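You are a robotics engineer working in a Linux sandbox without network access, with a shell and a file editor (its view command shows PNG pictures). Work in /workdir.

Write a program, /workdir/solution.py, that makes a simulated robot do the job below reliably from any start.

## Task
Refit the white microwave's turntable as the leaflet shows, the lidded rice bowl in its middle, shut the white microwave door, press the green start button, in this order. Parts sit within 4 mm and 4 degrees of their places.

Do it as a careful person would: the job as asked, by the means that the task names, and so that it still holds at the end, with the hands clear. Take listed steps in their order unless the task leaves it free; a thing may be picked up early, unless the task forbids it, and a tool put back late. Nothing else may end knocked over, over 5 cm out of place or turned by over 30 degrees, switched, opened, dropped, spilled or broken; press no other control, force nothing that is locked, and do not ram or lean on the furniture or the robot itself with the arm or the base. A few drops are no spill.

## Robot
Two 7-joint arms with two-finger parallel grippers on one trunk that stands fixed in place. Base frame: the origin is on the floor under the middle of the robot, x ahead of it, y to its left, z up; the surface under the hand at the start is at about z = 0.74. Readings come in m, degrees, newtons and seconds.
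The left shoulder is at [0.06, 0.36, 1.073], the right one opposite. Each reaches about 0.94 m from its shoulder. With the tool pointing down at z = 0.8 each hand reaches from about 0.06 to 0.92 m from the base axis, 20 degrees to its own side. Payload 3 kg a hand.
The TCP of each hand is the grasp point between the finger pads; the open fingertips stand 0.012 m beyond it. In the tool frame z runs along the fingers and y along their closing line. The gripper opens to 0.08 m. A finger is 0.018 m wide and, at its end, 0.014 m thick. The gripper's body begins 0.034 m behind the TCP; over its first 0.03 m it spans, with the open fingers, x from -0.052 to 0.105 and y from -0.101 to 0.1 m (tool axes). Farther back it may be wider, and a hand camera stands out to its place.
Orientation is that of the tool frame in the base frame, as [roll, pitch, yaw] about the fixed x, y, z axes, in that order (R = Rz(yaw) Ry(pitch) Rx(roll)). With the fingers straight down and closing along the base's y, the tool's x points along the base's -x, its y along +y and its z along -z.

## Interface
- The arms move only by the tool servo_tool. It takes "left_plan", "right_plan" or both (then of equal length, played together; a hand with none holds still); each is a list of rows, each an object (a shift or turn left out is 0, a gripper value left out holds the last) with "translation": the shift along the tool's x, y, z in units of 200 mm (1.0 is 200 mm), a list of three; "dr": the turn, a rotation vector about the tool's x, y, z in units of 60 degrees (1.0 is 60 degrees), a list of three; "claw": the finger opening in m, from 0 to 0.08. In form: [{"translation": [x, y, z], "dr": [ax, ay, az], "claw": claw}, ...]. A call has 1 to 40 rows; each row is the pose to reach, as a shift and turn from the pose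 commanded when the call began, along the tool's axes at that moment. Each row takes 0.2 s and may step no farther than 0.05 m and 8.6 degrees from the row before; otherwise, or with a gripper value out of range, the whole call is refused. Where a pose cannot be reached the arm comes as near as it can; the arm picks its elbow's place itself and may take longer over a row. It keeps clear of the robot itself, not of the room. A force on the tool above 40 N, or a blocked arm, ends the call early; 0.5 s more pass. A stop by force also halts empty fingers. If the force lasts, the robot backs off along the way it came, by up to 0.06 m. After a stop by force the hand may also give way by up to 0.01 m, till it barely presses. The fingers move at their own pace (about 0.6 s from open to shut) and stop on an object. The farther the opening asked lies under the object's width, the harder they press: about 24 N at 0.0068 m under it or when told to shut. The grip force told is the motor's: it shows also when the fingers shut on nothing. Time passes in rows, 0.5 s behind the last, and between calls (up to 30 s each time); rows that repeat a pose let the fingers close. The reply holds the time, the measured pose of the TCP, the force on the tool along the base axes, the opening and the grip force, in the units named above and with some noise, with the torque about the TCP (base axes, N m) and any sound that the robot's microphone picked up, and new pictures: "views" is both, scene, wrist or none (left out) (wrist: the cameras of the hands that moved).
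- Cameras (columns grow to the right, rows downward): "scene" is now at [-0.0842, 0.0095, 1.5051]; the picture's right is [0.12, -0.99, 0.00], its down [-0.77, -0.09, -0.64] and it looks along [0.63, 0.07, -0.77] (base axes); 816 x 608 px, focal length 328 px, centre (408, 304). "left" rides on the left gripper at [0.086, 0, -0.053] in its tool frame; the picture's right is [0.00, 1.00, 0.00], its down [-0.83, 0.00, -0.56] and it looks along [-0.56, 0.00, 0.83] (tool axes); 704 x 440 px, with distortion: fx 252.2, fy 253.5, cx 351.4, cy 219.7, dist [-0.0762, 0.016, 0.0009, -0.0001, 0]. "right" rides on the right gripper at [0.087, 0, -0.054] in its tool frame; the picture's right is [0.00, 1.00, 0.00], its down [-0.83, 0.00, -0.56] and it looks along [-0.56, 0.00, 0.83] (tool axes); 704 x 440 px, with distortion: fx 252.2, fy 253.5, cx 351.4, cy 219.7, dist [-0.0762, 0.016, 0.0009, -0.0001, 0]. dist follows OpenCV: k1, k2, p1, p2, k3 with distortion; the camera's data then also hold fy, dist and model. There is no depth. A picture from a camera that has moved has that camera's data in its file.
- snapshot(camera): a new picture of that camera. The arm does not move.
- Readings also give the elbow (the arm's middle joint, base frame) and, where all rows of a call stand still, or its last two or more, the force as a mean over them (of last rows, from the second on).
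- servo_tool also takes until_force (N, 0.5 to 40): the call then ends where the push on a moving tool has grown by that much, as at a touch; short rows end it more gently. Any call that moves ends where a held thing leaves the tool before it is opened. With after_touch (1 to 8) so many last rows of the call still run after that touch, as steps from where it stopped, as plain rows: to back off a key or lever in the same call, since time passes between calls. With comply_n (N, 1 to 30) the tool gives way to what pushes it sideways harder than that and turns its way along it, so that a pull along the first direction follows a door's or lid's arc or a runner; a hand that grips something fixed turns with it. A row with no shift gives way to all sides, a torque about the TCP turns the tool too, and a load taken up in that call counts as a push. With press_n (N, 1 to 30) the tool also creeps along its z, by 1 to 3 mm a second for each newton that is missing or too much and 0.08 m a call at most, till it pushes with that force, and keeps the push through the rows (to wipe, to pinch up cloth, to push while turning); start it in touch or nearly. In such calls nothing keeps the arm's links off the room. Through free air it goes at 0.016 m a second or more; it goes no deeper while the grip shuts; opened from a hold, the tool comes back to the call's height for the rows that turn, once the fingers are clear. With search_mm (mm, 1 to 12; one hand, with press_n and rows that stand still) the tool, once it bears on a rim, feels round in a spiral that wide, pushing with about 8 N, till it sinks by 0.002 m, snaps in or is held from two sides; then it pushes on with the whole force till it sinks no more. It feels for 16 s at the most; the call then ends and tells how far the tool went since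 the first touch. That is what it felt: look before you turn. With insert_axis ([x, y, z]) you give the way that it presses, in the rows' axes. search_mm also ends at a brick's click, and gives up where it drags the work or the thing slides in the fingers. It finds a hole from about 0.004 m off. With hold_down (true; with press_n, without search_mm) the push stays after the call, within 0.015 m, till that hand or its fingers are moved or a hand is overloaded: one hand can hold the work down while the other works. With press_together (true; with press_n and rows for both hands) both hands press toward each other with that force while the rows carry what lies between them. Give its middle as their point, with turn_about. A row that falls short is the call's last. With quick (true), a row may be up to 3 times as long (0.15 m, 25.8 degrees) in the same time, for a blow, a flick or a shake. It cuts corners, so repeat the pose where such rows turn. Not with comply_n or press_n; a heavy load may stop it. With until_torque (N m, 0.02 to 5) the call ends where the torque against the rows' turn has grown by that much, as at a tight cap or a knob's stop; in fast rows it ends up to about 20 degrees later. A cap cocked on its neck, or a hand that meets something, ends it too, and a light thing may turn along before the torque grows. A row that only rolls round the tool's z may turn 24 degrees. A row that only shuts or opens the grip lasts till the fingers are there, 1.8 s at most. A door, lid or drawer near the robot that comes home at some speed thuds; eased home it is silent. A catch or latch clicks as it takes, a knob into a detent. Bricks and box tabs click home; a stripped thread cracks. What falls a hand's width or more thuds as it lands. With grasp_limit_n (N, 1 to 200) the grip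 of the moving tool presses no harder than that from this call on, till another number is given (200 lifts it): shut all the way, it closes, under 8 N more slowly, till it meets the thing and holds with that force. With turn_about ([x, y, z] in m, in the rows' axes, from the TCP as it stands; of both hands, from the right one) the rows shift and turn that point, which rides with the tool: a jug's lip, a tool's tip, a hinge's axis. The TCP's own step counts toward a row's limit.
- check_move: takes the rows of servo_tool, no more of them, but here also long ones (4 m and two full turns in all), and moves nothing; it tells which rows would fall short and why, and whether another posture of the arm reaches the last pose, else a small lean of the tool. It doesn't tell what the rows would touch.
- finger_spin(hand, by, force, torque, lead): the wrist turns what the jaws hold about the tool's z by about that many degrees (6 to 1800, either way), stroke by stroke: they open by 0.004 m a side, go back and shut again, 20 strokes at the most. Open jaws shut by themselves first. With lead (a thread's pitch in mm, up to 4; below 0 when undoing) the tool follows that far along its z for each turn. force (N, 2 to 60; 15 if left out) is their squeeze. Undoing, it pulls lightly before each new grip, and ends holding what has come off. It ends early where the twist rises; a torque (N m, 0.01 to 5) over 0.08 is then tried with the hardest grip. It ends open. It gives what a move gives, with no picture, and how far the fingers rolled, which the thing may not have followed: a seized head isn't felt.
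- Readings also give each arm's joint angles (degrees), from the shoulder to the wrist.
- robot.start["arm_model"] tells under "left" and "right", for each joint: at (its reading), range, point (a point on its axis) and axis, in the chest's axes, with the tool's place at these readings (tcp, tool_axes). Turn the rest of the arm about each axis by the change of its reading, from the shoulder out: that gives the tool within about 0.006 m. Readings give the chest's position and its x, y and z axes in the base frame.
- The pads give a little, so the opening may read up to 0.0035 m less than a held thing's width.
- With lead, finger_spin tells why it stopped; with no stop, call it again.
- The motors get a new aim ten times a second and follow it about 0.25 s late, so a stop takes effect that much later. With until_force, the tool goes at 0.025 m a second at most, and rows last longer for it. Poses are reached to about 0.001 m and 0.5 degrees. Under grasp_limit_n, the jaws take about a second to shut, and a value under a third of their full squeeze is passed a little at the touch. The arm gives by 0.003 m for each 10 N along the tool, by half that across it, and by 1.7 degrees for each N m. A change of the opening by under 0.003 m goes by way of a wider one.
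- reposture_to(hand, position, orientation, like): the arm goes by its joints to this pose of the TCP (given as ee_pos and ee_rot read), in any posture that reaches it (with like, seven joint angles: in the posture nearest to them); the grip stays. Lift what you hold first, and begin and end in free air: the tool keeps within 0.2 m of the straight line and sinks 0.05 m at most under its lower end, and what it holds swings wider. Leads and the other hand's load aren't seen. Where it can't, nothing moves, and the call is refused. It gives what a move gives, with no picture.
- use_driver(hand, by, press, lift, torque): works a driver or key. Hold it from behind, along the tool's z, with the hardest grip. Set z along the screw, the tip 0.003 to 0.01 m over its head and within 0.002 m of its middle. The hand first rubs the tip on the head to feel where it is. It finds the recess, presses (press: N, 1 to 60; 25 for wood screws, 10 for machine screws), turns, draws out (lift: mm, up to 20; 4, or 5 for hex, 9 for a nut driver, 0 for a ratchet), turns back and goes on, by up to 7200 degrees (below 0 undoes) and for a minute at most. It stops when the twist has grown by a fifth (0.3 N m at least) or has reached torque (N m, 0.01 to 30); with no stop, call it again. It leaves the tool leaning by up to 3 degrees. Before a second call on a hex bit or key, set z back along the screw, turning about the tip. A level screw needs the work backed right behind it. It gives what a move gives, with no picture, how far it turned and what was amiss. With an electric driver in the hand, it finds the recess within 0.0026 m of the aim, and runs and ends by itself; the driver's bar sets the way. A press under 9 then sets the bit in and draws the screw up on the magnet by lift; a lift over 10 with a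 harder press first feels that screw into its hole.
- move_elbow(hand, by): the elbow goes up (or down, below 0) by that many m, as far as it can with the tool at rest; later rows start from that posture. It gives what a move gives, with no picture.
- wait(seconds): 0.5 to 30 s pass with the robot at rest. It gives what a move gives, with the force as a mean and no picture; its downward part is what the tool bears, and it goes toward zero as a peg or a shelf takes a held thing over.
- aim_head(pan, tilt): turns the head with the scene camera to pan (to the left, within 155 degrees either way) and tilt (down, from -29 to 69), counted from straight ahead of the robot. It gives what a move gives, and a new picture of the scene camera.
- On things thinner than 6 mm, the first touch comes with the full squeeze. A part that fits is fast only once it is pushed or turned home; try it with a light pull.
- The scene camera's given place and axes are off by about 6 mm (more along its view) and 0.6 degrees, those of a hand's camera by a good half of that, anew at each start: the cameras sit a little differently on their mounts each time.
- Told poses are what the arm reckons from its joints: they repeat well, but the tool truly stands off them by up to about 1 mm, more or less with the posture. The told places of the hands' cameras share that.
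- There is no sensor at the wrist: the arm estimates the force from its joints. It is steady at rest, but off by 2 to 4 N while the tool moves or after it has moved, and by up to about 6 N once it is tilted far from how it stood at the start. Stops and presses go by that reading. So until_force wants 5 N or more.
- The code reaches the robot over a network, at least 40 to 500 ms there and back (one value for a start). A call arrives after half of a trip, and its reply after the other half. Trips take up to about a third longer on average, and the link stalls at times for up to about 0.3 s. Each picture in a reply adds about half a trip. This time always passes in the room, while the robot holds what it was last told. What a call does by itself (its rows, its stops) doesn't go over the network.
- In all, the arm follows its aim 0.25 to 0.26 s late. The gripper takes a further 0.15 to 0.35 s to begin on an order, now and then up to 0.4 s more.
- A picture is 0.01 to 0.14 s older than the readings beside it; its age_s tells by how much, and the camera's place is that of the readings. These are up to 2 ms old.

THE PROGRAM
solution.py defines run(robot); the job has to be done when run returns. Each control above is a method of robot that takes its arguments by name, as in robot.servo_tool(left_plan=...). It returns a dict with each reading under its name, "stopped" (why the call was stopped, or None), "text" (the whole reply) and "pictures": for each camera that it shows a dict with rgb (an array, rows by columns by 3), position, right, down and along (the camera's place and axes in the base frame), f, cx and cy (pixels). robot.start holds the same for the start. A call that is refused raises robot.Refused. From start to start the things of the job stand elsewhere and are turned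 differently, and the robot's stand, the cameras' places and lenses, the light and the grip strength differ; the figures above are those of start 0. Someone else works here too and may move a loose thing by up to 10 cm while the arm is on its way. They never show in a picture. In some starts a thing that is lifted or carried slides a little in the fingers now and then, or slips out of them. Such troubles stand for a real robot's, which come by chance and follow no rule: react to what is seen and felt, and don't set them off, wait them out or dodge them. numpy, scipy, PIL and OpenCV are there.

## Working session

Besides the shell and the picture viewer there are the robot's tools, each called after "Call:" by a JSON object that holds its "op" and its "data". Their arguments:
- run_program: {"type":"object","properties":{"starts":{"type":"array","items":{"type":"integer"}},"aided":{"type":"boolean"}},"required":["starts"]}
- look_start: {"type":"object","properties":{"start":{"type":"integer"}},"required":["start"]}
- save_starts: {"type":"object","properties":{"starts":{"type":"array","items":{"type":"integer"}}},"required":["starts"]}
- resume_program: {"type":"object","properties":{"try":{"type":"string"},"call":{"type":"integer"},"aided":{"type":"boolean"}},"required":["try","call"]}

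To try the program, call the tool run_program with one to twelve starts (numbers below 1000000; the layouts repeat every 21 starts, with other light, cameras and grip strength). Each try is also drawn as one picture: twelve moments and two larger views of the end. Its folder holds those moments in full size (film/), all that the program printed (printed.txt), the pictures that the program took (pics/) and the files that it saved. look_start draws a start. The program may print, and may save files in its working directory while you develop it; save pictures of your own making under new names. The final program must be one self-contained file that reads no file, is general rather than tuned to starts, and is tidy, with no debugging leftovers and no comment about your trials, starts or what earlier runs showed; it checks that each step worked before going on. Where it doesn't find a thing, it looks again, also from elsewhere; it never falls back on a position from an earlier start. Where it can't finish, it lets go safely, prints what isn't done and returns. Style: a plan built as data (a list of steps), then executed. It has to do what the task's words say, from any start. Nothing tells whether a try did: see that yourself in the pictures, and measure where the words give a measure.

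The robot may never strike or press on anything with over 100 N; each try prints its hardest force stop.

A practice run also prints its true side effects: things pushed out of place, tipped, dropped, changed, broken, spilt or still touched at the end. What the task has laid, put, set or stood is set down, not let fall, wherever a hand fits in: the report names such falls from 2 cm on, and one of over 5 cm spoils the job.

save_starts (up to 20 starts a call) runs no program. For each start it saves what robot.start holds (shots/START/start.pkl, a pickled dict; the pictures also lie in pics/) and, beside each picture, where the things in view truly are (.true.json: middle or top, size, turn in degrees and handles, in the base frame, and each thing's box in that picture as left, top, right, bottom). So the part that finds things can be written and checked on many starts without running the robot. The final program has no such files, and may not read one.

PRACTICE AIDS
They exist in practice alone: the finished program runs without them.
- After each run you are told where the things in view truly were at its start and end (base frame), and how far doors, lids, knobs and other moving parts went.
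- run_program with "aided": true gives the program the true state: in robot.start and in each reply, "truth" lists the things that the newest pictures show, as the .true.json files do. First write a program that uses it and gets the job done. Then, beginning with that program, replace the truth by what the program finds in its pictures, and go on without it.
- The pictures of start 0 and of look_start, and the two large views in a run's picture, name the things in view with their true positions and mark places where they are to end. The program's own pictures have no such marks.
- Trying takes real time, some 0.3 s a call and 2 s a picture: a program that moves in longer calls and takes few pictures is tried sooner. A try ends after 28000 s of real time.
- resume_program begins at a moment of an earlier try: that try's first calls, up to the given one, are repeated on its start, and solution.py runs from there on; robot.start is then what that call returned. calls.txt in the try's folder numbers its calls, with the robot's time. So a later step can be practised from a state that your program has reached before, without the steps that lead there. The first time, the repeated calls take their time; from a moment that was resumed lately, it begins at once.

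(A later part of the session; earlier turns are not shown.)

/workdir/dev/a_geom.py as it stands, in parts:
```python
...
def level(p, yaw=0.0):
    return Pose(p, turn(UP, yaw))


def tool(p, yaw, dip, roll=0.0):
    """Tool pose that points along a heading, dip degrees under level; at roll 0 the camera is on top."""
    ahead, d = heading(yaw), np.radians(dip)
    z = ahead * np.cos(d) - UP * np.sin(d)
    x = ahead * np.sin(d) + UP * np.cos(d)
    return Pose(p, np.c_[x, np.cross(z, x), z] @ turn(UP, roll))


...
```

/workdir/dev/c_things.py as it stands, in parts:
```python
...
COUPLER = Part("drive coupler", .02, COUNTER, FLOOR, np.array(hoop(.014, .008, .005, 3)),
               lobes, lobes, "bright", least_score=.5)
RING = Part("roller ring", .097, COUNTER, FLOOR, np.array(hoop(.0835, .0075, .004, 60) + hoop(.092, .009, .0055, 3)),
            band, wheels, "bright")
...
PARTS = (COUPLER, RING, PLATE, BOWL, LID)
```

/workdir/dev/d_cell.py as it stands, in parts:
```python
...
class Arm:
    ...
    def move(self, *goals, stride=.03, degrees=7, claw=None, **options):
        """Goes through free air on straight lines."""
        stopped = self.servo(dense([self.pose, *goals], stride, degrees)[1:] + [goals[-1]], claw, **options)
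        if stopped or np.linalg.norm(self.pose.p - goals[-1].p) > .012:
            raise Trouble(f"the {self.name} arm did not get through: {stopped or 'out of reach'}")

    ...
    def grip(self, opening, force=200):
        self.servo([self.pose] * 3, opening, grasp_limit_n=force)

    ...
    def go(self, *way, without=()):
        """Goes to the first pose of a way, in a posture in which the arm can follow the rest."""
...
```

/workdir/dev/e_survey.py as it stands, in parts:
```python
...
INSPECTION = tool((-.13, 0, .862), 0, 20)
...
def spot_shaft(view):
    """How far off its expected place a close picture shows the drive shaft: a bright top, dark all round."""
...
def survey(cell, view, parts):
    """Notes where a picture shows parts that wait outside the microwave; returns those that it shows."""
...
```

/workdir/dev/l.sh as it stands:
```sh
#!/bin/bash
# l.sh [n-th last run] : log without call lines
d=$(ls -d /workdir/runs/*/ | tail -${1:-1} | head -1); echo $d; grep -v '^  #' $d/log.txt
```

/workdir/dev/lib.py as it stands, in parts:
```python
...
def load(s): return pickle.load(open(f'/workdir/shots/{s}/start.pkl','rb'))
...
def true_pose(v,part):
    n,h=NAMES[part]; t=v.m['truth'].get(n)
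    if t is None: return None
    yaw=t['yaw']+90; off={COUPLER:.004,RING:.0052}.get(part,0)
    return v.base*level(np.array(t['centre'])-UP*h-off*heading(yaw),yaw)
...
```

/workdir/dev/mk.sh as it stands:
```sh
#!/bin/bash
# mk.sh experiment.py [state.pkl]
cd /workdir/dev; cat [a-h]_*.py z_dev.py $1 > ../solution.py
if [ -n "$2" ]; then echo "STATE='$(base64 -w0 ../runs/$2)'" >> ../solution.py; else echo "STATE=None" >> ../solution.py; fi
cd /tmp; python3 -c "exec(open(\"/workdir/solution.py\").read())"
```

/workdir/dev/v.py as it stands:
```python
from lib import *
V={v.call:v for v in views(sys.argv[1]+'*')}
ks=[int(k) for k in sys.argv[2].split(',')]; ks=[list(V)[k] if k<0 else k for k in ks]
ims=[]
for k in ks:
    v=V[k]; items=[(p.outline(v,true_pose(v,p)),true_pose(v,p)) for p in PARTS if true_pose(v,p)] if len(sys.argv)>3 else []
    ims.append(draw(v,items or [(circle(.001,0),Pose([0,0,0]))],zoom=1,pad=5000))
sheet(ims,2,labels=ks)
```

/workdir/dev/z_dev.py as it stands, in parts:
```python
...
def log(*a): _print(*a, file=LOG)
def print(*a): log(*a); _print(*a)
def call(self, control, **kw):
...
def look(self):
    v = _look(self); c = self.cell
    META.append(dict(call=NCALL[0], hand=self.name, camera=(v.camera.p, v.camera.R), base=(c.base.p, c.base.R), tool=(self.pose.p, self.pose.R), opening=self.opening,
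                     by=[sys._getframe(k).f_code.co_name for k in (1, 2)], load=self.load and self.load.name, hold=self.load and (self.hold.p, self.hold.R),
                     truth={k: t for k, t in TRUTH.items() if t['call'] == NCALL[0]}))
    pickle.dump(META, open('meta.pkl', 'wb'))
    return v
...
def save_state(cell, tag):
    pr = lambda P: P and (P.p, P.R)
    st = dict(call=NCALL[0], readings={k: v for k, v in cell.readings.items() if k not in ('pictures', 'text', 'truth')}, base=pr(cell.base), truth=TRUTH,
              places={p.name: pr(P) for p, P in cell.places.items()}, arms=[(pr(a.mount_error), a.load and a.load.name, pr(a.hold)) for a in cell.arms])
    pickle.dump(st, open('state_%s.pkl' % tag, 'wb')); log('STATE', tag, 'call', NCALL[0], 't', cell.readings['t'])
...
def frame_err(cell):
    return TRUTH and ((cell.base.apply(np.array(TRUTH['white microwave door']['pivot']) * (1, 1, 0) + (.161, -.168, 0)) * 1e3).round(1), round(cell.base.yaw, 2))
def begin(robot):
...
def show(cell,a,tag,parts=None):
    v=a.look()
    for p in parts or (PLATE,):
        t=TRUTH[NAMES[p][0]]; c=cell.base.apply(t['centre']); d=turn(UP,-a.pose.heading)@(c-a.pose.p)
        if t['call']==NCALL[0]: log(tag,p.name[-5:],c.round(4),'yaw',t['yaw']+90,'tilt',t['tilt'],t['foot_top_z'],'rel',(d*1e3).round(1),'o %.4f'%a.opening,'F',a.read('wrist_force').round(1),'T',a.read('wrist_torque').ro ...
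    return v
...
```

```bash
cd /workdir/dev; cat > x3.py <<'EOF'
def run(robot):
    cell=begin(robot); a=cell.right
    def rep(tag):
        show(cell,a,tag); T=true_pose(cell,RING); C=true_pose(cell,COUPLER); log('      ring',(T.p*1e3).round(1),round(T.yaw),'coupler',round(C.yaw))
    a.grip(0,16)
    r,y,h,xc=.1035,-.0015,-8,.092
    F=level((0,0,0),h)
    def st(t,d,dx=0):
        s,c=np.sin(np.radians(t)),np.cos(np.radians(t)); ze=np.interp(d-t,(0,33),(.004,.0073))
        return F*tool((xc-(.105+r)*c+ze*s+dx,y,.796+(.105+r)*s+ze),0,d,90)
    for t,d in ((16,0),(13.5,0),(12.5,5),(11,11),(8,20),(6,26),(4,31),(2.5,33),(1.6,35)):
        a.move(st(t,d),stride=.003,degrees=2); rep('lay %.1f'%t)
    save_state(cell,'laid')
    for dx in (.003,.006,.009,.011,.013):
        a.move(st(1.6,35,dx),stride=.002); rep('in %.0f'%(dx*1e3))
    save_state(cell,'in')
    for t in (2,2.5,3,3.5,4,5):
        a.move(st(t,35,.013),stride=.002); rep('up %.1f'%t)
EOF
./mk.sh x3.py 025_start3/state_over.pkl
```

```text
(no output)
```

Call:
{"op": "resume_program", "data": {"try": "025_start3", "call": 129, "aided": true}}

```text
start 3: the program ran to its end; ended at 354 s after 41 calls; force stops 0; side effects: vo plate is still touched; picture: runs/030_start3/film.png
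truly, at the start (base frame, m): roller ring middle [0.524, 0.179, 0.747], turned -78.0 degrees; small glass turntable middle [0.67, -0.351, 0.784], turned -97.0 degrees; bowl of lemon rice middle [0.492, -0.024, 0.767], turned -90.0 degrees; splatter lid middle [0.589, -0.165, 0.758], turned -97.0 degrees; drive coupler middle [0.613, 0.028, 0.746], turned -92.0 degrees; white microwave door middle [0.452, 0.265, 0.89], turned to 90.0 degrees (shut 0.0, open 90.0); green start button middle [0.616, -0.135, 0.812], slid to -0.0 (shut 0.0, open 0.003); white microwave time dial middle [0.609, -0.113, 0.89], turned to 0.0 degrees (shut 0.0, open 300.0); turntable leaflet middle [0.767, 0.055, 1.153], turned -90.0 degrees; red stop button middle [0.616, -0.091, 0.812], slid to -0.0 (shut 0.0, open 0.003); drying stand middle [0.67, -0.351, 0.76], turned -97.0 degrees
truly, at the end (base frame, m): roller ring middle [0.786, 0.111, 0.789], turned -100.0 degrees; small glass turntable middle [0.783, 0.112, 0.809], turned -76.0 degrees; bowl of lemon rice middle [0.492, -0.024, 0.767], turned -90.0 degrees; splatter lid middle [0.589, -0.165, 0.758], turned -97.0 degrees; drive coupler middle [0.784, 0.111, 0.789], turned -66.0 degrees; white microwave door middle [0.452, 0.265, 0.89], turned to 90.0 degrees (shut 0.0, open 90.0); white microwave time dial middle [0.609, -0.113, 0.89], turned to 0.0 degrees (shut 0.0, open 300.0); turntable leaflet middle [0.767, 0.055, 1.153], turned -90.0 degrees
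truly, parts that move: white microwave door turns from 0 (shut) to 90 (open) degrees: 90 at the start, 90 to 90 on the way, 90 at the end; green start button slides from 0 (shut) to 3 (open) mm: -0 at the start, -0 to -0 on the way, -0 at the end; white microwave time dial turns from 0 (shut) to 300 (open) degrees: 0 at the start, 0 to 0 on the way, 0 at the end; red stop button slides from 0 (shut) to 3 (open) mm: -0 at the start, -0 to -0 on the way, -0 at the end
```

```bash
cd /workdir/dev; ./l.sh | cut -c1-190 | awk '/ ring /{print prev, $0; prev=""; next}{if(prev)print prev; prev=$0}' | sed 's/  */ /g'
```

```text
/workdir/runs/030_start3/
lay 16.0 table [-0.006 0.002 0.839] yaw 13.0 tilt 11 [0.799, 0.879] rel [101.4 1.7 -18.6] o 0.0120 F [ 4.8 0.8 -7.8] T [-0.51 0.33 0.24] ring [ -1.1 1.9 782. ] -10 coupler 20
lay 13.5 table [-0.007 0.001 0.83 ] yaw 12.0 tilt 11 [0.79, 0.87] rel [101.8 1.6 -19.2] o 0.0120 F [ 2.8 1.8 -7.3] T [-0.48 0.37 0.19] ring [ -1.1 1.9 782. ] -10 coupler 20
lay 12.5 table [-0.01 0.001 0.822] yaw 12.0 tilt 13 [0.778, 0.867] rel [100.9 1.5 -22.2] o 0.0110 F [ 3.4 1. -5.4] T [-0.56 0.09 0.21] ring [ -1.1 1.9 782. ] -10 coupler 20
lay 11.0 table [-0.011 0.002 0.82 ] yaw 12.0 tilt 11 [0.778, 0.862] rel [101.2 1.8 -19.9] o 0.0078 F [ 1.9 -0.5 -6.2] T [-0.54 -0.23 0.41] ring [ -1.1 1.9 782. ] -10 coupler 20
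lay 8.0 table [-0.012 0.002 0.816] yaw 13.0 tilt 9 [0.781, 0.851] rel [101. 1.6 -14.6] o 0.0072 F [ 3.7 1. -2.4] T [-0.59 -0.32 0.28] ring [ -0.1 1.9 782. ] -10 coupler 20
lay 6.0 table [-0.014 0.004 0.811] yaw 13.0 tilt 7 [0.78, 0.842] rel [101.9 2.8 -13.2] o 0.0091 F [-0.1 2.9 -1.3] T [-0.54 -0.34 0.04] ring [ 2.9 1.9 782. ] -10 coupler 20
lay 4.0 table [-0.013 0.003 0.807] yaw 13.0 tilt 5 [0.783, 0.832] rel [101.8 2.9 -10.1] o 0.0104 F [-1.1 2.8 -1.5] T [-0.63 -0.4 0.17] ring [ 2.9 1.9 782. ] -10 coupler 20
lay 2.5 table [-0.013 0.003 0.806] yaw 13.0 tilt 3 [0.789, 0.824] rel [102.5 2.9 -7. ] o 0.0112 F [2.1 2.8 3.4] T [-0.67 -0.23 0.07] ring [ 2.9 1.9 782. ] -10 coupler 20
lay 1.6 table [-0.013 0.003 0.806] yaw 13.0 tilt 1 [0.793, 0.819] rel [103. 2.8 -3.3] o 0.0123 F [0.2 1.3 3.6] T [-0.68 -0.62 0.24] ring [ 2.9 1.9 782. ] -10 coupler 19
STATE laid call 148 t 328.9
in 3 table [-0.011 0.003 0.806] yaw 13.0 tilt 1 [0.793, 0.819] rel [103.3 2.6 -3.9] o 0.0123 F [-2.8 2.6 2.8] T [-0.75 -0.59 0.15] ring [ 2.9 1.9 782. ] -10 coupler 22
in 6 table [-0.007 0.004 0.806] yaw 13.0 tilt 1 [0.793, 0.818] rel [103.1 3.1 -2.9] o 0.0123 F [0.2 2.2 4.4] T [-0.74 -0.36 0.01] ring [ 2.9 1.9 782. ] -10 coupler 25
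in 9 table [-0.002 0.001 0.803] yaw 14.0 tilt 2 [0.787, 0.818] rel [103.6 3.6 -5. ] o 0.0118 F [0.4 2. 2.8] T [-0.7 -0.33 0.05] ring [ 2.9 1.9 782. ] -10 coupler 25
in 11 table [-0.002 0.001 0.803] yaw 14.0 tilt 2 [0.787, 0.818] rel [103.6 4.1 -5. ] o 0.0118 F [-3.1 -1.7 1.4] T [-0.73 -0.44 0.19] ring [ 2.9 1.9 782. ] -10 coupler 25
in 13 table [0.002 0.003 0.803] yaw 14.0 tilt 2 [0.787, 0.82] rel [104.3 3.4 -5.6] o 0.0118 F [ 1.1 0.6 -1.3] T [-0.74 -0.26 0.13] ring [ 2.9 1.9 782. ] -10 coupler 24
STATE in call 158 t 339.8
up 2.0 table [0.001 0.002 0.804] yaw 14.0 tilt 3 [0.786, 0.822] rel [103.2 3.7 -7.2] o 0.0112 F [ 3.6 2.3 -1. ] T [-0.61 -0.11 -0.01] ring [ 2.9 0.9 782. ] -10 coupler 24
up 2.5 table [0.001 0.003 0.805] yaw 14.0 tilt 3 [0.786, 0.823] rel [103.1 4.6 -6.6] o 0.0112 F [ 2.1 0.1 -3.3] T [-0.58 -0.37 0.14] ring [ 1.9 0.9 782. ] -10 coupler 24
up 3.0 table [0.001 0.003 0.806] yaw 14.0 tilt 4 [0.785, 0.827] rel [103.7 3.7 -8.9] o 0.0110 F [ 3.3 2.3 -3.5] T [-0.59 -0.22 0. ] ring [ 0.9 1.9 782. ] -10 coupler 24
up 3.5 table [0.002 0.002 0.806] yaw 14.0 tilt 4 [0.785, 0.828] rel [103.7 4.4 -9.3] o 0.0108 F [ 3.1 1.3 -2.2] T [-0.51 -0.13 0.09] ring [ 0.9 1.9 782. ] -10 coupler 24
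up 4.0 table [0.001 0.002 0.807] yaw 14.0 tilt 5 [0.784, 0.831] rel [103.4 3.8 -10.8] o 0.0106 F [ 1.7 0.4 -3. ] T [-0.55 -0.23 0.09] ring [ -0.1 1.9 782. ] -10 coupler 24
up 5.0 table [0.002 0.002 0.809] yaw 14.0 tilt 6 [0.783, 0.836] rel [103.9 3.6 -12. ] o 0.0104 F [ 2.8 2.4 -3.9] T [-0.66 -0.19 0.02] ring [ -0.1 1.9 782. ] -10 coupler 24
```

```bash
cd /workdir; grep '^  #' runs/030_start3/log.txt | sed -n 8,16p | cut -c1-220; cd dev; python3 v.py 030 148,152,158,144
```

```text
  #143 r serv t324 [-0.1142  0.014   0.8171] h-8 d30 F [-1.1  2.8 -1.5] o0.0104 g19 q [50, 54, -8, 84, -89, 39, 38]  
  #145 r serv t326 [-0.1149  0.0143  0.813 ] h-8 d33 F [2.1 2.8 3.4] o0.0112 g19 q [48, 54, -6, 83, -86, 38, 35]  
  #147 r serv t329 [-0.1153  0.0151  0.8093] h-8 d35 F [0.2 1.3 3.6] o0.0123 g18 q [48, 54, -6, 83, -84, 38, 33]  
  #149 r serv t331 [-0.1137  0.0142  0.8099] h-8 d35 F [-2.8  2.6  2.8] o0.0123 g19 q [47, 54, -6, 83, -84, 37, 33]  
  #151 r serv t334 [-0.1096  0.015   0.8089] h-8 d35 F [0.2 2.2 4.4] o0.0123 g19 q [47, 55, -6, 82, -84, 37, 33]  
  #153 r serv t336 [-0.1051  0.012   0.808 ] h-8 d35 F [0.4 2.  2.8] o0.0118 g16 q [47, 55, -6, 81, -84, 37, 32]  
  #155 r serv t338 [-0.1051  0.0121  0.808 ] h-8 d35 F [-3.1 -1.7  1.4] o0.0118 g16 q [47, 55, -5, 81, -84, 37, 31]  
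  #157 r serv t340 [-0.1018  0.0135  0.8086] h-8 d35 F [ 1.1  0.6 -1.3] o0.0118 g15 q [46, 56, -6, 80, -84, 36, 32]  
  #159 r serv t342 [-0.1017  0.0131  0.8112] h-8 d35 F [ 3.6  2.3 -1. ] o0.0112 g14 q [46, 56, -6, 80, -84, 37, 31]  
```

View /tmp/a.png

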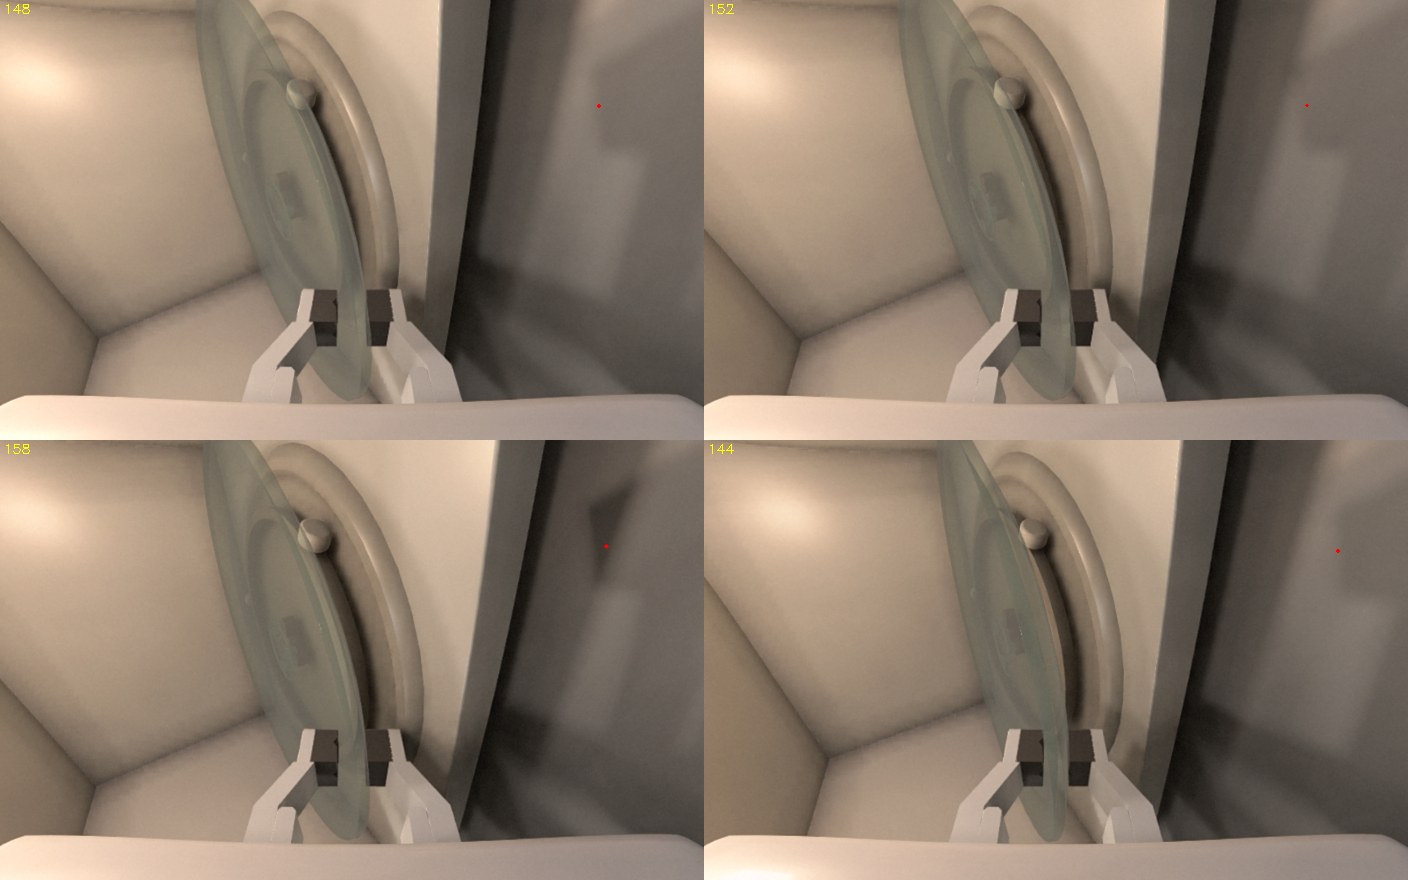

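```bash
cd /workdir/dev; cat > x3.py <<'EOF'
def run(robot):
    cell=begin(robot); a=cell.right
    def rep(tag):
        show(cell,a,tag); T=true_pose(cell,RING); C=true_pose(cell,COUPLER); log('      ring',(T.p*1e3).round(1),round(T.yaw),'coupler',round(C.yaw))
    a.grip(0,16)
    r,y,h=.1035,-.0015,0
    F=level((0,0,0),h)
    def st(t,d,dx=0):
        s,c=np.sin(np.radians(t)),np.cos(np.radians(t)); ze=np.interp(d-t,(0,33),(.004,.0073))
        return F*tool((.105-(.105+r)*c+ze*s+dx,y,.796+(.105+r)*s+ze),0,d,90)
    for off in (-.008,-.006,-.004,-.002,-.010,0):
        dx=true_pose(cell,RING).p[0]+off
        way=[st(t,d,dx) for t,d in ((13.5,0),(12.5,5),(11,11),(8,20),(6,26))]
        a.move(way[0],stride=.003)
        a.move(*way[1:3],stride=.003,degrees=2); rep('off %.0f t11'%(off*1e3))
        a.move(*way[3:],stride=.003,degrees=2); rep('off %.0f t6'%(off*1e3))
        a.move(*way[-2::-1],stride=.003,degrees=2); rep('back')
EOF
cat > p.sh <<'EOF'
#!/bin/bash
/workdir/dev/l.sh $1 | cut -c1-190 | awk '/^ +ring /{print prev, $0; prev=""; next}{if(prev)print prev; prev=$0}END{print prev}' | sed 's/  */ /g; s/ T \[[^]]*\]//'
EOF
chmod +x p.sh; ./mk.sh x3.py 025_start3/state_over.pkl
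```

```text
(no output)
```

Call:
{"op": "resume_program", "data": {"try": "025_start3", "call": 129, "aided": true}}

```text
start 3: the program ran to its end; ended at 388 s after 43 calls; force stops 0; side effects: vo plate is still touched; picture: runs/031_start3/film.png
truly, at the start (base frame, m): roller ring middle [0.524, 0.179, 0.747], turned -78.0 degrees; small glass turntable middle [0.67, -0.351, 0.784], turned -97.0 degrees; bowl of lemon rice middle [0.492, -0.024, 0.767], turned -90.0 degrees; splatter lid middle [0.589, -0.165, 0.758], turned -97.0 degrees; drive coupler middle [0.613, 0.028, 0.746], turned -92.0 degrees; white microwave door middle [0.452, 0.265, 0.89], turned to 90.0 degrees (shut 0.0, open 90.0); green start button middle [0.616, -0.135, 0.812], slid to -0.0 (shut 0.0, open 0.003); white microwave time dial middle [0.609, -0.113, 0.89], turned to 0.0 degrees (shut 0.0, open 300.0); turntable leaflet middle [0.767, 0.055, 1.153], turned -90.0 degrees; red stop button middle [0.616, -0.091, 0.812], slid to -0.0 (shut 0.0, open 0.003); drying stand middle [0.67, -0.351, 0.76], turned -97.0 degrees
truly, at the end (base frame, m): roller ring middle [0.757, 0.088, 0.789], turned -91.0 degrees; small glass turntable middle [0.761, 0.11, 0.826], turned -69.0 degrees; bowl of lemon rice middle [0.492, -0.024, 0.767], turned -90.0 degrees; drive coupler middle [0.784, 0.111, 0.789], turned -70.0 degrees; white microwave door middle [0.452, 0.265, 0.89], turned to 90.0 degrees (shut 0.0, open 90.0); turntable leaflet middle [0.767, 0.055, 1.153], turned -90.0 degrees
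truly, parts that move: white microwave door turns from 0 (shut) to 90 (open) degrees: 90 at the start, 90 to 90 on the way, 90 at the end; green start button slides from 0 (shut) to 3 (open) mm: -0 at the start, -0 to -0 on the way, -0 at the end; white microwave time dial turns from 0 (shut) to 300 (open) degrees: 0 at the start, 0 to 0 on the way, 0 at the end; red stop button slides from 0 (shut) to 3 (open) mm: -0 at the start, -0 to -0 on the way, -0 at the end
```

```bash
cd /workdir/dev; ./p.sh
```

```text
/workdir/runs/031_start3/
off -8 t11 table [-0.007 0.001 0.819] yaw 21.0 tilt 12 [0.776, 0.863] rel [101. 2.2 -21.2] o 0.0082 F [ 3.4 1.8 -4.6] ring [-11.1 0.9 783. ] -10 coupler 20
off -8 t6 table [-0.009 0.002 0.811] yaw 21.0 tilt 7 [0.78, 0.842] rel [102. 3.2 -13.2] o 0.0089 F [ 2.8 1.9 -2.1] ring [-16.1 -0.3 784. ] -8 coupler 20
back table [-0.005 0.001 0.829] yaw 21.0 tilt 11 [0.789, 0.87] rel [101. 2.3 -18.5] o 0.0108 F [ 2.7 1.1 -8. ] ring [-18.1 -4.3 783. ] -8 coupler 20
off -6 t11 table [-0.024 0.001 0.82 ] yaw 21.0 tilt 12 [0.778, 0.863] rel [ 99.4 3. -19.7] o 0.0072 F [ 2.7 0.8 -4.5] ring [-21.1 -6.3 783. ] -8 coupler 20
off -6 t6 table [-0.025 0.002 0.812] yaw 21.0 tilt 7 [0.781, 0.843] rel [100.7 3. -12.5] o 0.0089 F [ 2.5 1.8 -1.4] ring [-24.2 -8.5 783. ] -6 coupler 20
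back table [-0.021 0.001 0.827] yaw 21.0 tilt 12 [0.782, 0.872] rel [ 99.1 2.8 -20.5] o 0.0104 F [ 1.1 0.2 -7.1] ring [-27.2 -12.5 782. ] -5 coupler 20
off -4 t11 table [-0.032 0.002 0.82 ] yaw 21.0 tilt 12 [0.778, 0.863] rel [ 98.2 3.1 -20.6] o 0.0068 F [ 0.9 2.2 -3.9] ring [-27.2 -12.5 782. ] -5 coupler 20
off -4 t6 table [-0.033 0.002 0.812] yaw 22.0 tilt 7 [0.782, 0.842] rel [100. 4. -12.1] o 0.0093 F [ 3. 3.8 -1. ] ring [-26.2 -12.5 782. ] -5 coupler 20
back table [-0.029 0.001 0.827] yaw 21.0 tilt 12 [0.783, 0.872] rel [ 98.3 2.2 -20.4] o 0.0104 F [ 0.7 0.5 -6.3] ring [-29.2 -14.5 782. ] -5 coupler 20
off -2 t11 table [-0.032 0.001 0.821] yaw 21.0 tilt 12 [0.777, 0.865] rel [ 97.6 2.5 -19.2] o 0.0063 F [ 3.4 -1. -4.4] ring [-31.2 -15.6 783. ] -4 coupler 20
off -2 t6 table [-0.034 0.002 0.812] yaw 22.0 tilt 8 [0.781, 0.844] rel [ 99.1 3.7 -13.3] o 0.0093 F [ 4.1 1.9 -1.6] ring [-35.2 -16.7 783. ] -3 coupler 20
back table [-0.03 0.001 0.826] yaw 21.0 tilt 13 [0.779, 0.873] rel [ 97.7 2.6 -20.5] o 0.0101 F [ 1.9 1.4 -6.7] ring [-39.2 -16.7 784. ] -3 coupler 20
off -10 t11 table [-0.051 -0. 0.819] yaw 21.0 tilt 13 [0.772, 0.867] rel [ 97. 2.2 -21.7] o 0.0065 F [ 0.9 1.5 -4.8] ring [-30.2 -18.5 786. ] -5 coupler 20
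off -10 t6 table [-0.052 0.001 0.81 ] yaw 21.0 tilt 9 [0.775, 0.845] rel [ 99.2 1.9 -14.8] o 0.0091 F [ 0.1 2.6 -2.5] ring [-25.2 -20.7 786. ] -3 coupler 20
back table [-0.048 0.001 0.827] yaw 21.0 tilt 12 [0.783, 0.872] rel [ 97.6 3. -19.5] o 0.0097 F [ 3.1 -0.2 -7.7] ring [-20.2 -20.8 782. ] -2 coupler 20
off 0 t11 table [-0.023 0.002 0.821] yaw 22.0 tilt 12 [0.777, 0.865] rel [ 96.8 2.7 -18.7] o 0.0059 F [ 2.6 3.3 -4.5] ring [-22.2 -20.8 782. ] -2 coupler 20
off 0 t6 table [-0.023 0.002 0.812] yaw 22.0 tilt 8 [0.78, 0.844] rel [ 98.6 3.7 -13.5] o 0.0097 F [ 1.6 0. -0.7] ring [-25.2 -21.8 782. ] -2 coupler 20
back table [-0.02 -0. 0.826] yaw 21.0 tilt 13 [0.779, 0.874] rel [ 97.1 2.4 -21.5] o 0.0101 F [ 2.9 1.1 -7.4] ring [-29.2 -21.9 782. ] -1 coupler 20
```

```bash
cd /workdir/dev; cat > x3.py <<'EOF'
def run(robot):
    cell=begin(robot); a=cell.right
    def rep(tag):
        show(cell,a,tag+' T%.0f'%cell.readings['t']); T=true_pose(cell,RING); C=true_pose(cell,COUPLER); log('      ring',(T.p*1e3).round(1),round(T.yaw),'coupler',round(C.yaw))
    r,y,h,xc=.1035,-.0015,-8,.092
    F=level((0,0,0),h)
    def st(t,d,dx=0):
        s,c=np.sin(np.radians(t)),np.cos(np.radians(t)); ze=np.interp(d-t,(0,33),(.004,.0073))
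        return F*tool((xc-(.105+r)*c+ze*s+dx,y,.796+(.105+r)*s+ze),0,d,90)
    cell.call('wait',seconds=20); rep('flat')
    a.move(st(3.5,35,.011),stride=.002); rep('up')
    for k in range(4):
        cell.call('wait',seconds=5); rep('wait')
    for t in (5,6,7,8,9):
        a.move(st(t,35,.011),stride=.002); rep('up %.1f'%t)
EOF
./mk.sh x3.py 030_start3/state_in.pkl
```

```text
(no output)
```

Call:
{"op": "resume_program", "data": {"try": "030_start3", "call": 158, "aided": true}}

```text
start 3: the program ran to its end; ended at 404 s after 22 calls; force stops 0; side effects: vo plate is still touched; picture: runs/032_start3/film.png
truly, at the start (base frame, m): roller ring middle [0.524, 0.179, 0.747], turned -78.0 degrees; small glass turntable middle [0.67, -0.351, 0.784], turned -97.0 degrees; bowl of lemon rice middle [0.492, -0.024, 0.767], turned -90.0 degrees; splatter lid middle [0.589, -0.165, 0.758], turned -97.0 degrees; drive coupler middle [0.613, 0.028, 0.746], turned -92.0 degrees; white microwave door middle [0.452, 0.265, 0.89], turned to 90.0 degrees (shut 0.0, open 90.0); green start button middle [0.616, -0.135, 0.812], slid to -0.0 (shut 0.0, open 0.003); white microwave time dial middle [0.609, -0.113, 0.89], turned to 0.0 degrees (shut 0.0, open 300.0); turntable leaflet middle [0.767, 0.055, 1.153], turned -90.0 degrees; red stop button middle [0.616, -0.091, 0.812], slid to -0.0 (shut 0.0, open 0.003); drying stand middle [0.67, -0.351, 0.76], turned -97.0 degrees
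truly, at the end (base frame, m): roller ring middle [0.782, 0.11, 0.789], turned -101.0 degrees; small glass turntable middle [0.782, 0.111, 0.816], turned -77.0 degrees; bowl of lemon rice middle [0.492, -0.024, 0.767], turned -90.0 degrees; splatter lid middle [0.589, -0.165, 0.758], turned -97.0 degrees; drive coupler middle [0.784, 0.111, 0.789], turned -66.0 degrees; white microwave door middle [0.452, 0.265, 0.89], turned to 90.0 degrees (shut 0.0, open 90.0); red stop button middle [0.616, -0.091, 0.812], slid to -0.0 (shut 0.0, open 0.003); white microwave time dial middle [0.609, -0.113, 0.89], turned to 0.0 degrees (shut 0.0, open 300.0); turntable leaflet middle [0.767, 0.055, 1.153], turned -90.0 degrees
truly, parts that move: white microwave door turns from 0 (shut) to 90 (open) degrees: 90 at the start, 90 to 90 on the way, 90 at the end; green start button slides from 0 (shut) to 3 (open) mm: -0 at the start, -0 to -0 on the way, -0 at the end; white microwave time dial turns from 0 (shut) to 300 (open) degrees: 0 at the start, 0 to 0 on the way, 0 at the end; red stop button slides from 0 (shut) to 3 (open) mm: -0 at the start, -0 to -0 on the way, -0 at the end
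```

```bash
cd /workdir/dev; ./p.sh
```

```text
/workdir/runs/032_start3/
flat T361 table [0.002 0.004 0.803] yaw 14.0 tilt 2 [0.787, 0.82] rel [103.5 4.3 -6.2] o 0.0116 F [ 1.4 1.5 -1.7] ring [ 2.9 1.9 782. ] -10 coupler 24
up T364 table [-0.001 0.003 0.807] yaw 14.0 tilt 4 [0.785, 0.829] rel [103. 4.1 -8.9] o 0.0108 F [ 2.2 2.2 -2.3] ring [ -0.1 1. 782. ] -11 coupler 24
wait T371 table [0. 0.003 0.806] yaw 14.0 tilt 4 [0.785, 0.828] rel [103.9 4. -9.7] o 0.0108 F [ 0.8 3.2 -2.2] ring [ -1.1 1. 782. ] -11 coupler 24
wait T378 table [0. 0.003 0.806] yaw 14.0 tilt 4 [0.785, 0.828] rel [103.9 4. -9.7] o 0.0108 F [ 1.2 2.2 -2.5] ring [ -1.1 1. 782. ] -11 coupler 24
wait T384 table [0. 0.003 0.806] yaw 14.0 tilt 4 [0.784, 0.828] rel [103.9 4. -9.7] o 0.0108 F [ 0.5 2.4 -2.4] ring [ -1.1 1. 782. ] -11 coupler 24
wait T391 table [0. 0.003 0.806] yaw 14.0 tilt 4 [0.784, 0.828] rel [103.9 4. -9.6] o 0.0108 F [ 2.3 2.1 -2.7] ring [ -1.1 1. 782. ] -11 coupler 24
up 5.0 T393 table [0. 0.002 0.809] yaw 13.0 tilt 6 [0.783, 0.835] rel [103.3 3.8 -12. ] o 0.0104 F [ 2.5 3.8 -2.5] ring [ -1.1 1. 782. ] -11 coupler 24
up 6.0 T395 table [0. 0.002 0.811] yaw 14.0 tilt 7 [0.782, 0.84] rel [103.3 3.8 -13.6] o 0.0101 F [ 1.4 0.7 -4.2] ring [ -3.1 1. 782. ] -11 coupler 24
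up 7.0 T398 table [0. 0.002 0.812] yaw 13.0 tilt 8 [0.78, 0.844] rel [103.1 3.2 -16.3] o 0.0099 F [ 2.8 1.5 -2.8] ring [ -3.1 1. 782. ] -11 coupler 24
up 8.0 T400 table [0.001 0.002 0.814] yaw 13.0 tilt 9 [0.779, 0.849] rel [103.3 3.6 -17.4] o 0.0093 F [ 1.9 2.1 -2.3] ring [ -4.1 1. 782. ] -11 coupler 24
up 9.0 T403 table [0.001 0.001 0.816] yaw 13.0 tilt 10 [0.777, 0.854] rel [102.8 2.5 -19.2] o 0.0093 F [ 2.4 3.3 -3.5] ring [ -4.1 1. 782. ] -11 coupler 24
```

```bash
cd /workdir/dev
python3 - <<'EOF'
import glob,pickle,numpy as np
np.set_printoptions(precision=2,suppress=True)
from collections import defaultdict
G=defaultdict(list)
for r in sorted(glob.glob('/workdir/runs/*')):
    G[r.split('/')[-1][:3]].append(r)
for k,L in G.items():
    try: M=pickle.load(open(L[0]+'/meta.pkl','rb'))
    except Exception as e: continue
    if int(k)<25: print(k,[l.split('start')[1] for l in L],len(M),[tuple(float(x) for x in m['tool'][0].round(2)) for m in M[2:9]])
EOF
```

```text
013 ['14'] 1 []
014 ['14'] 4 [(0.4, 0.06, 1.25), (0.44, -0.1, 1.2)]
015 ['2'] 3 [(0.33, -0.2, 1.15)]
016 ['6'] 4 [(0.33, -0.2, 1.15), (-0.13, -0.0, 0.86)]
017 ['1'] 17 [(0.33, -0.2, 1.15), (-0.33, -0.17, 1.0), (-0.13, -0.0, 0.86), (-0.01, -0.0, 0.82), (-0.33, -0.17, 1.0), (-0.19, -0.04, 0.8), (-0.19, -0.04, 0.77)]
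018 ['1'] 18 [(0.33, -0.2, 1.15), (-0.33, -0.17, 1.0), (-0.33, -0.17, 1.0), (-0.2, -0.03, 0.8), (-0.19, -0.04, 0.77), (-0.19, -0.04, 0.82), (-0.33, -0.17, 1.0)]
019 ['1'] 4 [(-0.32, 0.08, 0.77), (-0.32, 0.05, 0.82)]
020 ['1'] 7 [(-0.23, -0.01, 0.77), (-0.22, -0.05, 0.82), (-0.06, -0.06, 0.82), (-0.05, -0.06, 0.8), (-0.13, -0.0, 0.86)]
022 ['1', '3'] 7 [(0.33, -0.2, 1.15), (-0.33, -0.17, 1.0), (-0.33, -0.17, 1.0), (-0.2, -0.04, 0.81), (-0.19, -0.04, 0.77)]
023 ['3'] 12 [(-0.22, -0.41, 0.81), (-0.19, -0.42, 0.81), (-0.2, -0.41, 0.81), (-0.2, -0.41, 0.81), (-0.2, -0.42, 0.83), (-0.2, -0.42, 0.84), (-0.2, -0.42, 0.85)]
024 ['3'] 8 [(-0.19, -0.42, 0.81), (-0.19, -0.42, 0.81), (-0.2, -0.42, 0.81), (-0.2, -0.42, 0.81), (-0.2, -0.42, 0.81), (-0.2, -0.42, 0.81)]
```

```bash
cd /workdir/dev; cat > x2.py <<'EOF'
def run(robot):
    cell=begin(robot); a=cell.right
    survey(cell,a.look(),PARTS)
    a.go(INSPECTION); v=a.look(); log('shaft',spot_shaft(v)*1e3,'true',frame_err(cell))
    a.move(INSPECTION+(.04,0,-.02)); v=a.look(); log('shaft',spot_shaft(v)*1e3)
EOF
./mk.sh x2.py
```

```text
(no output)
```

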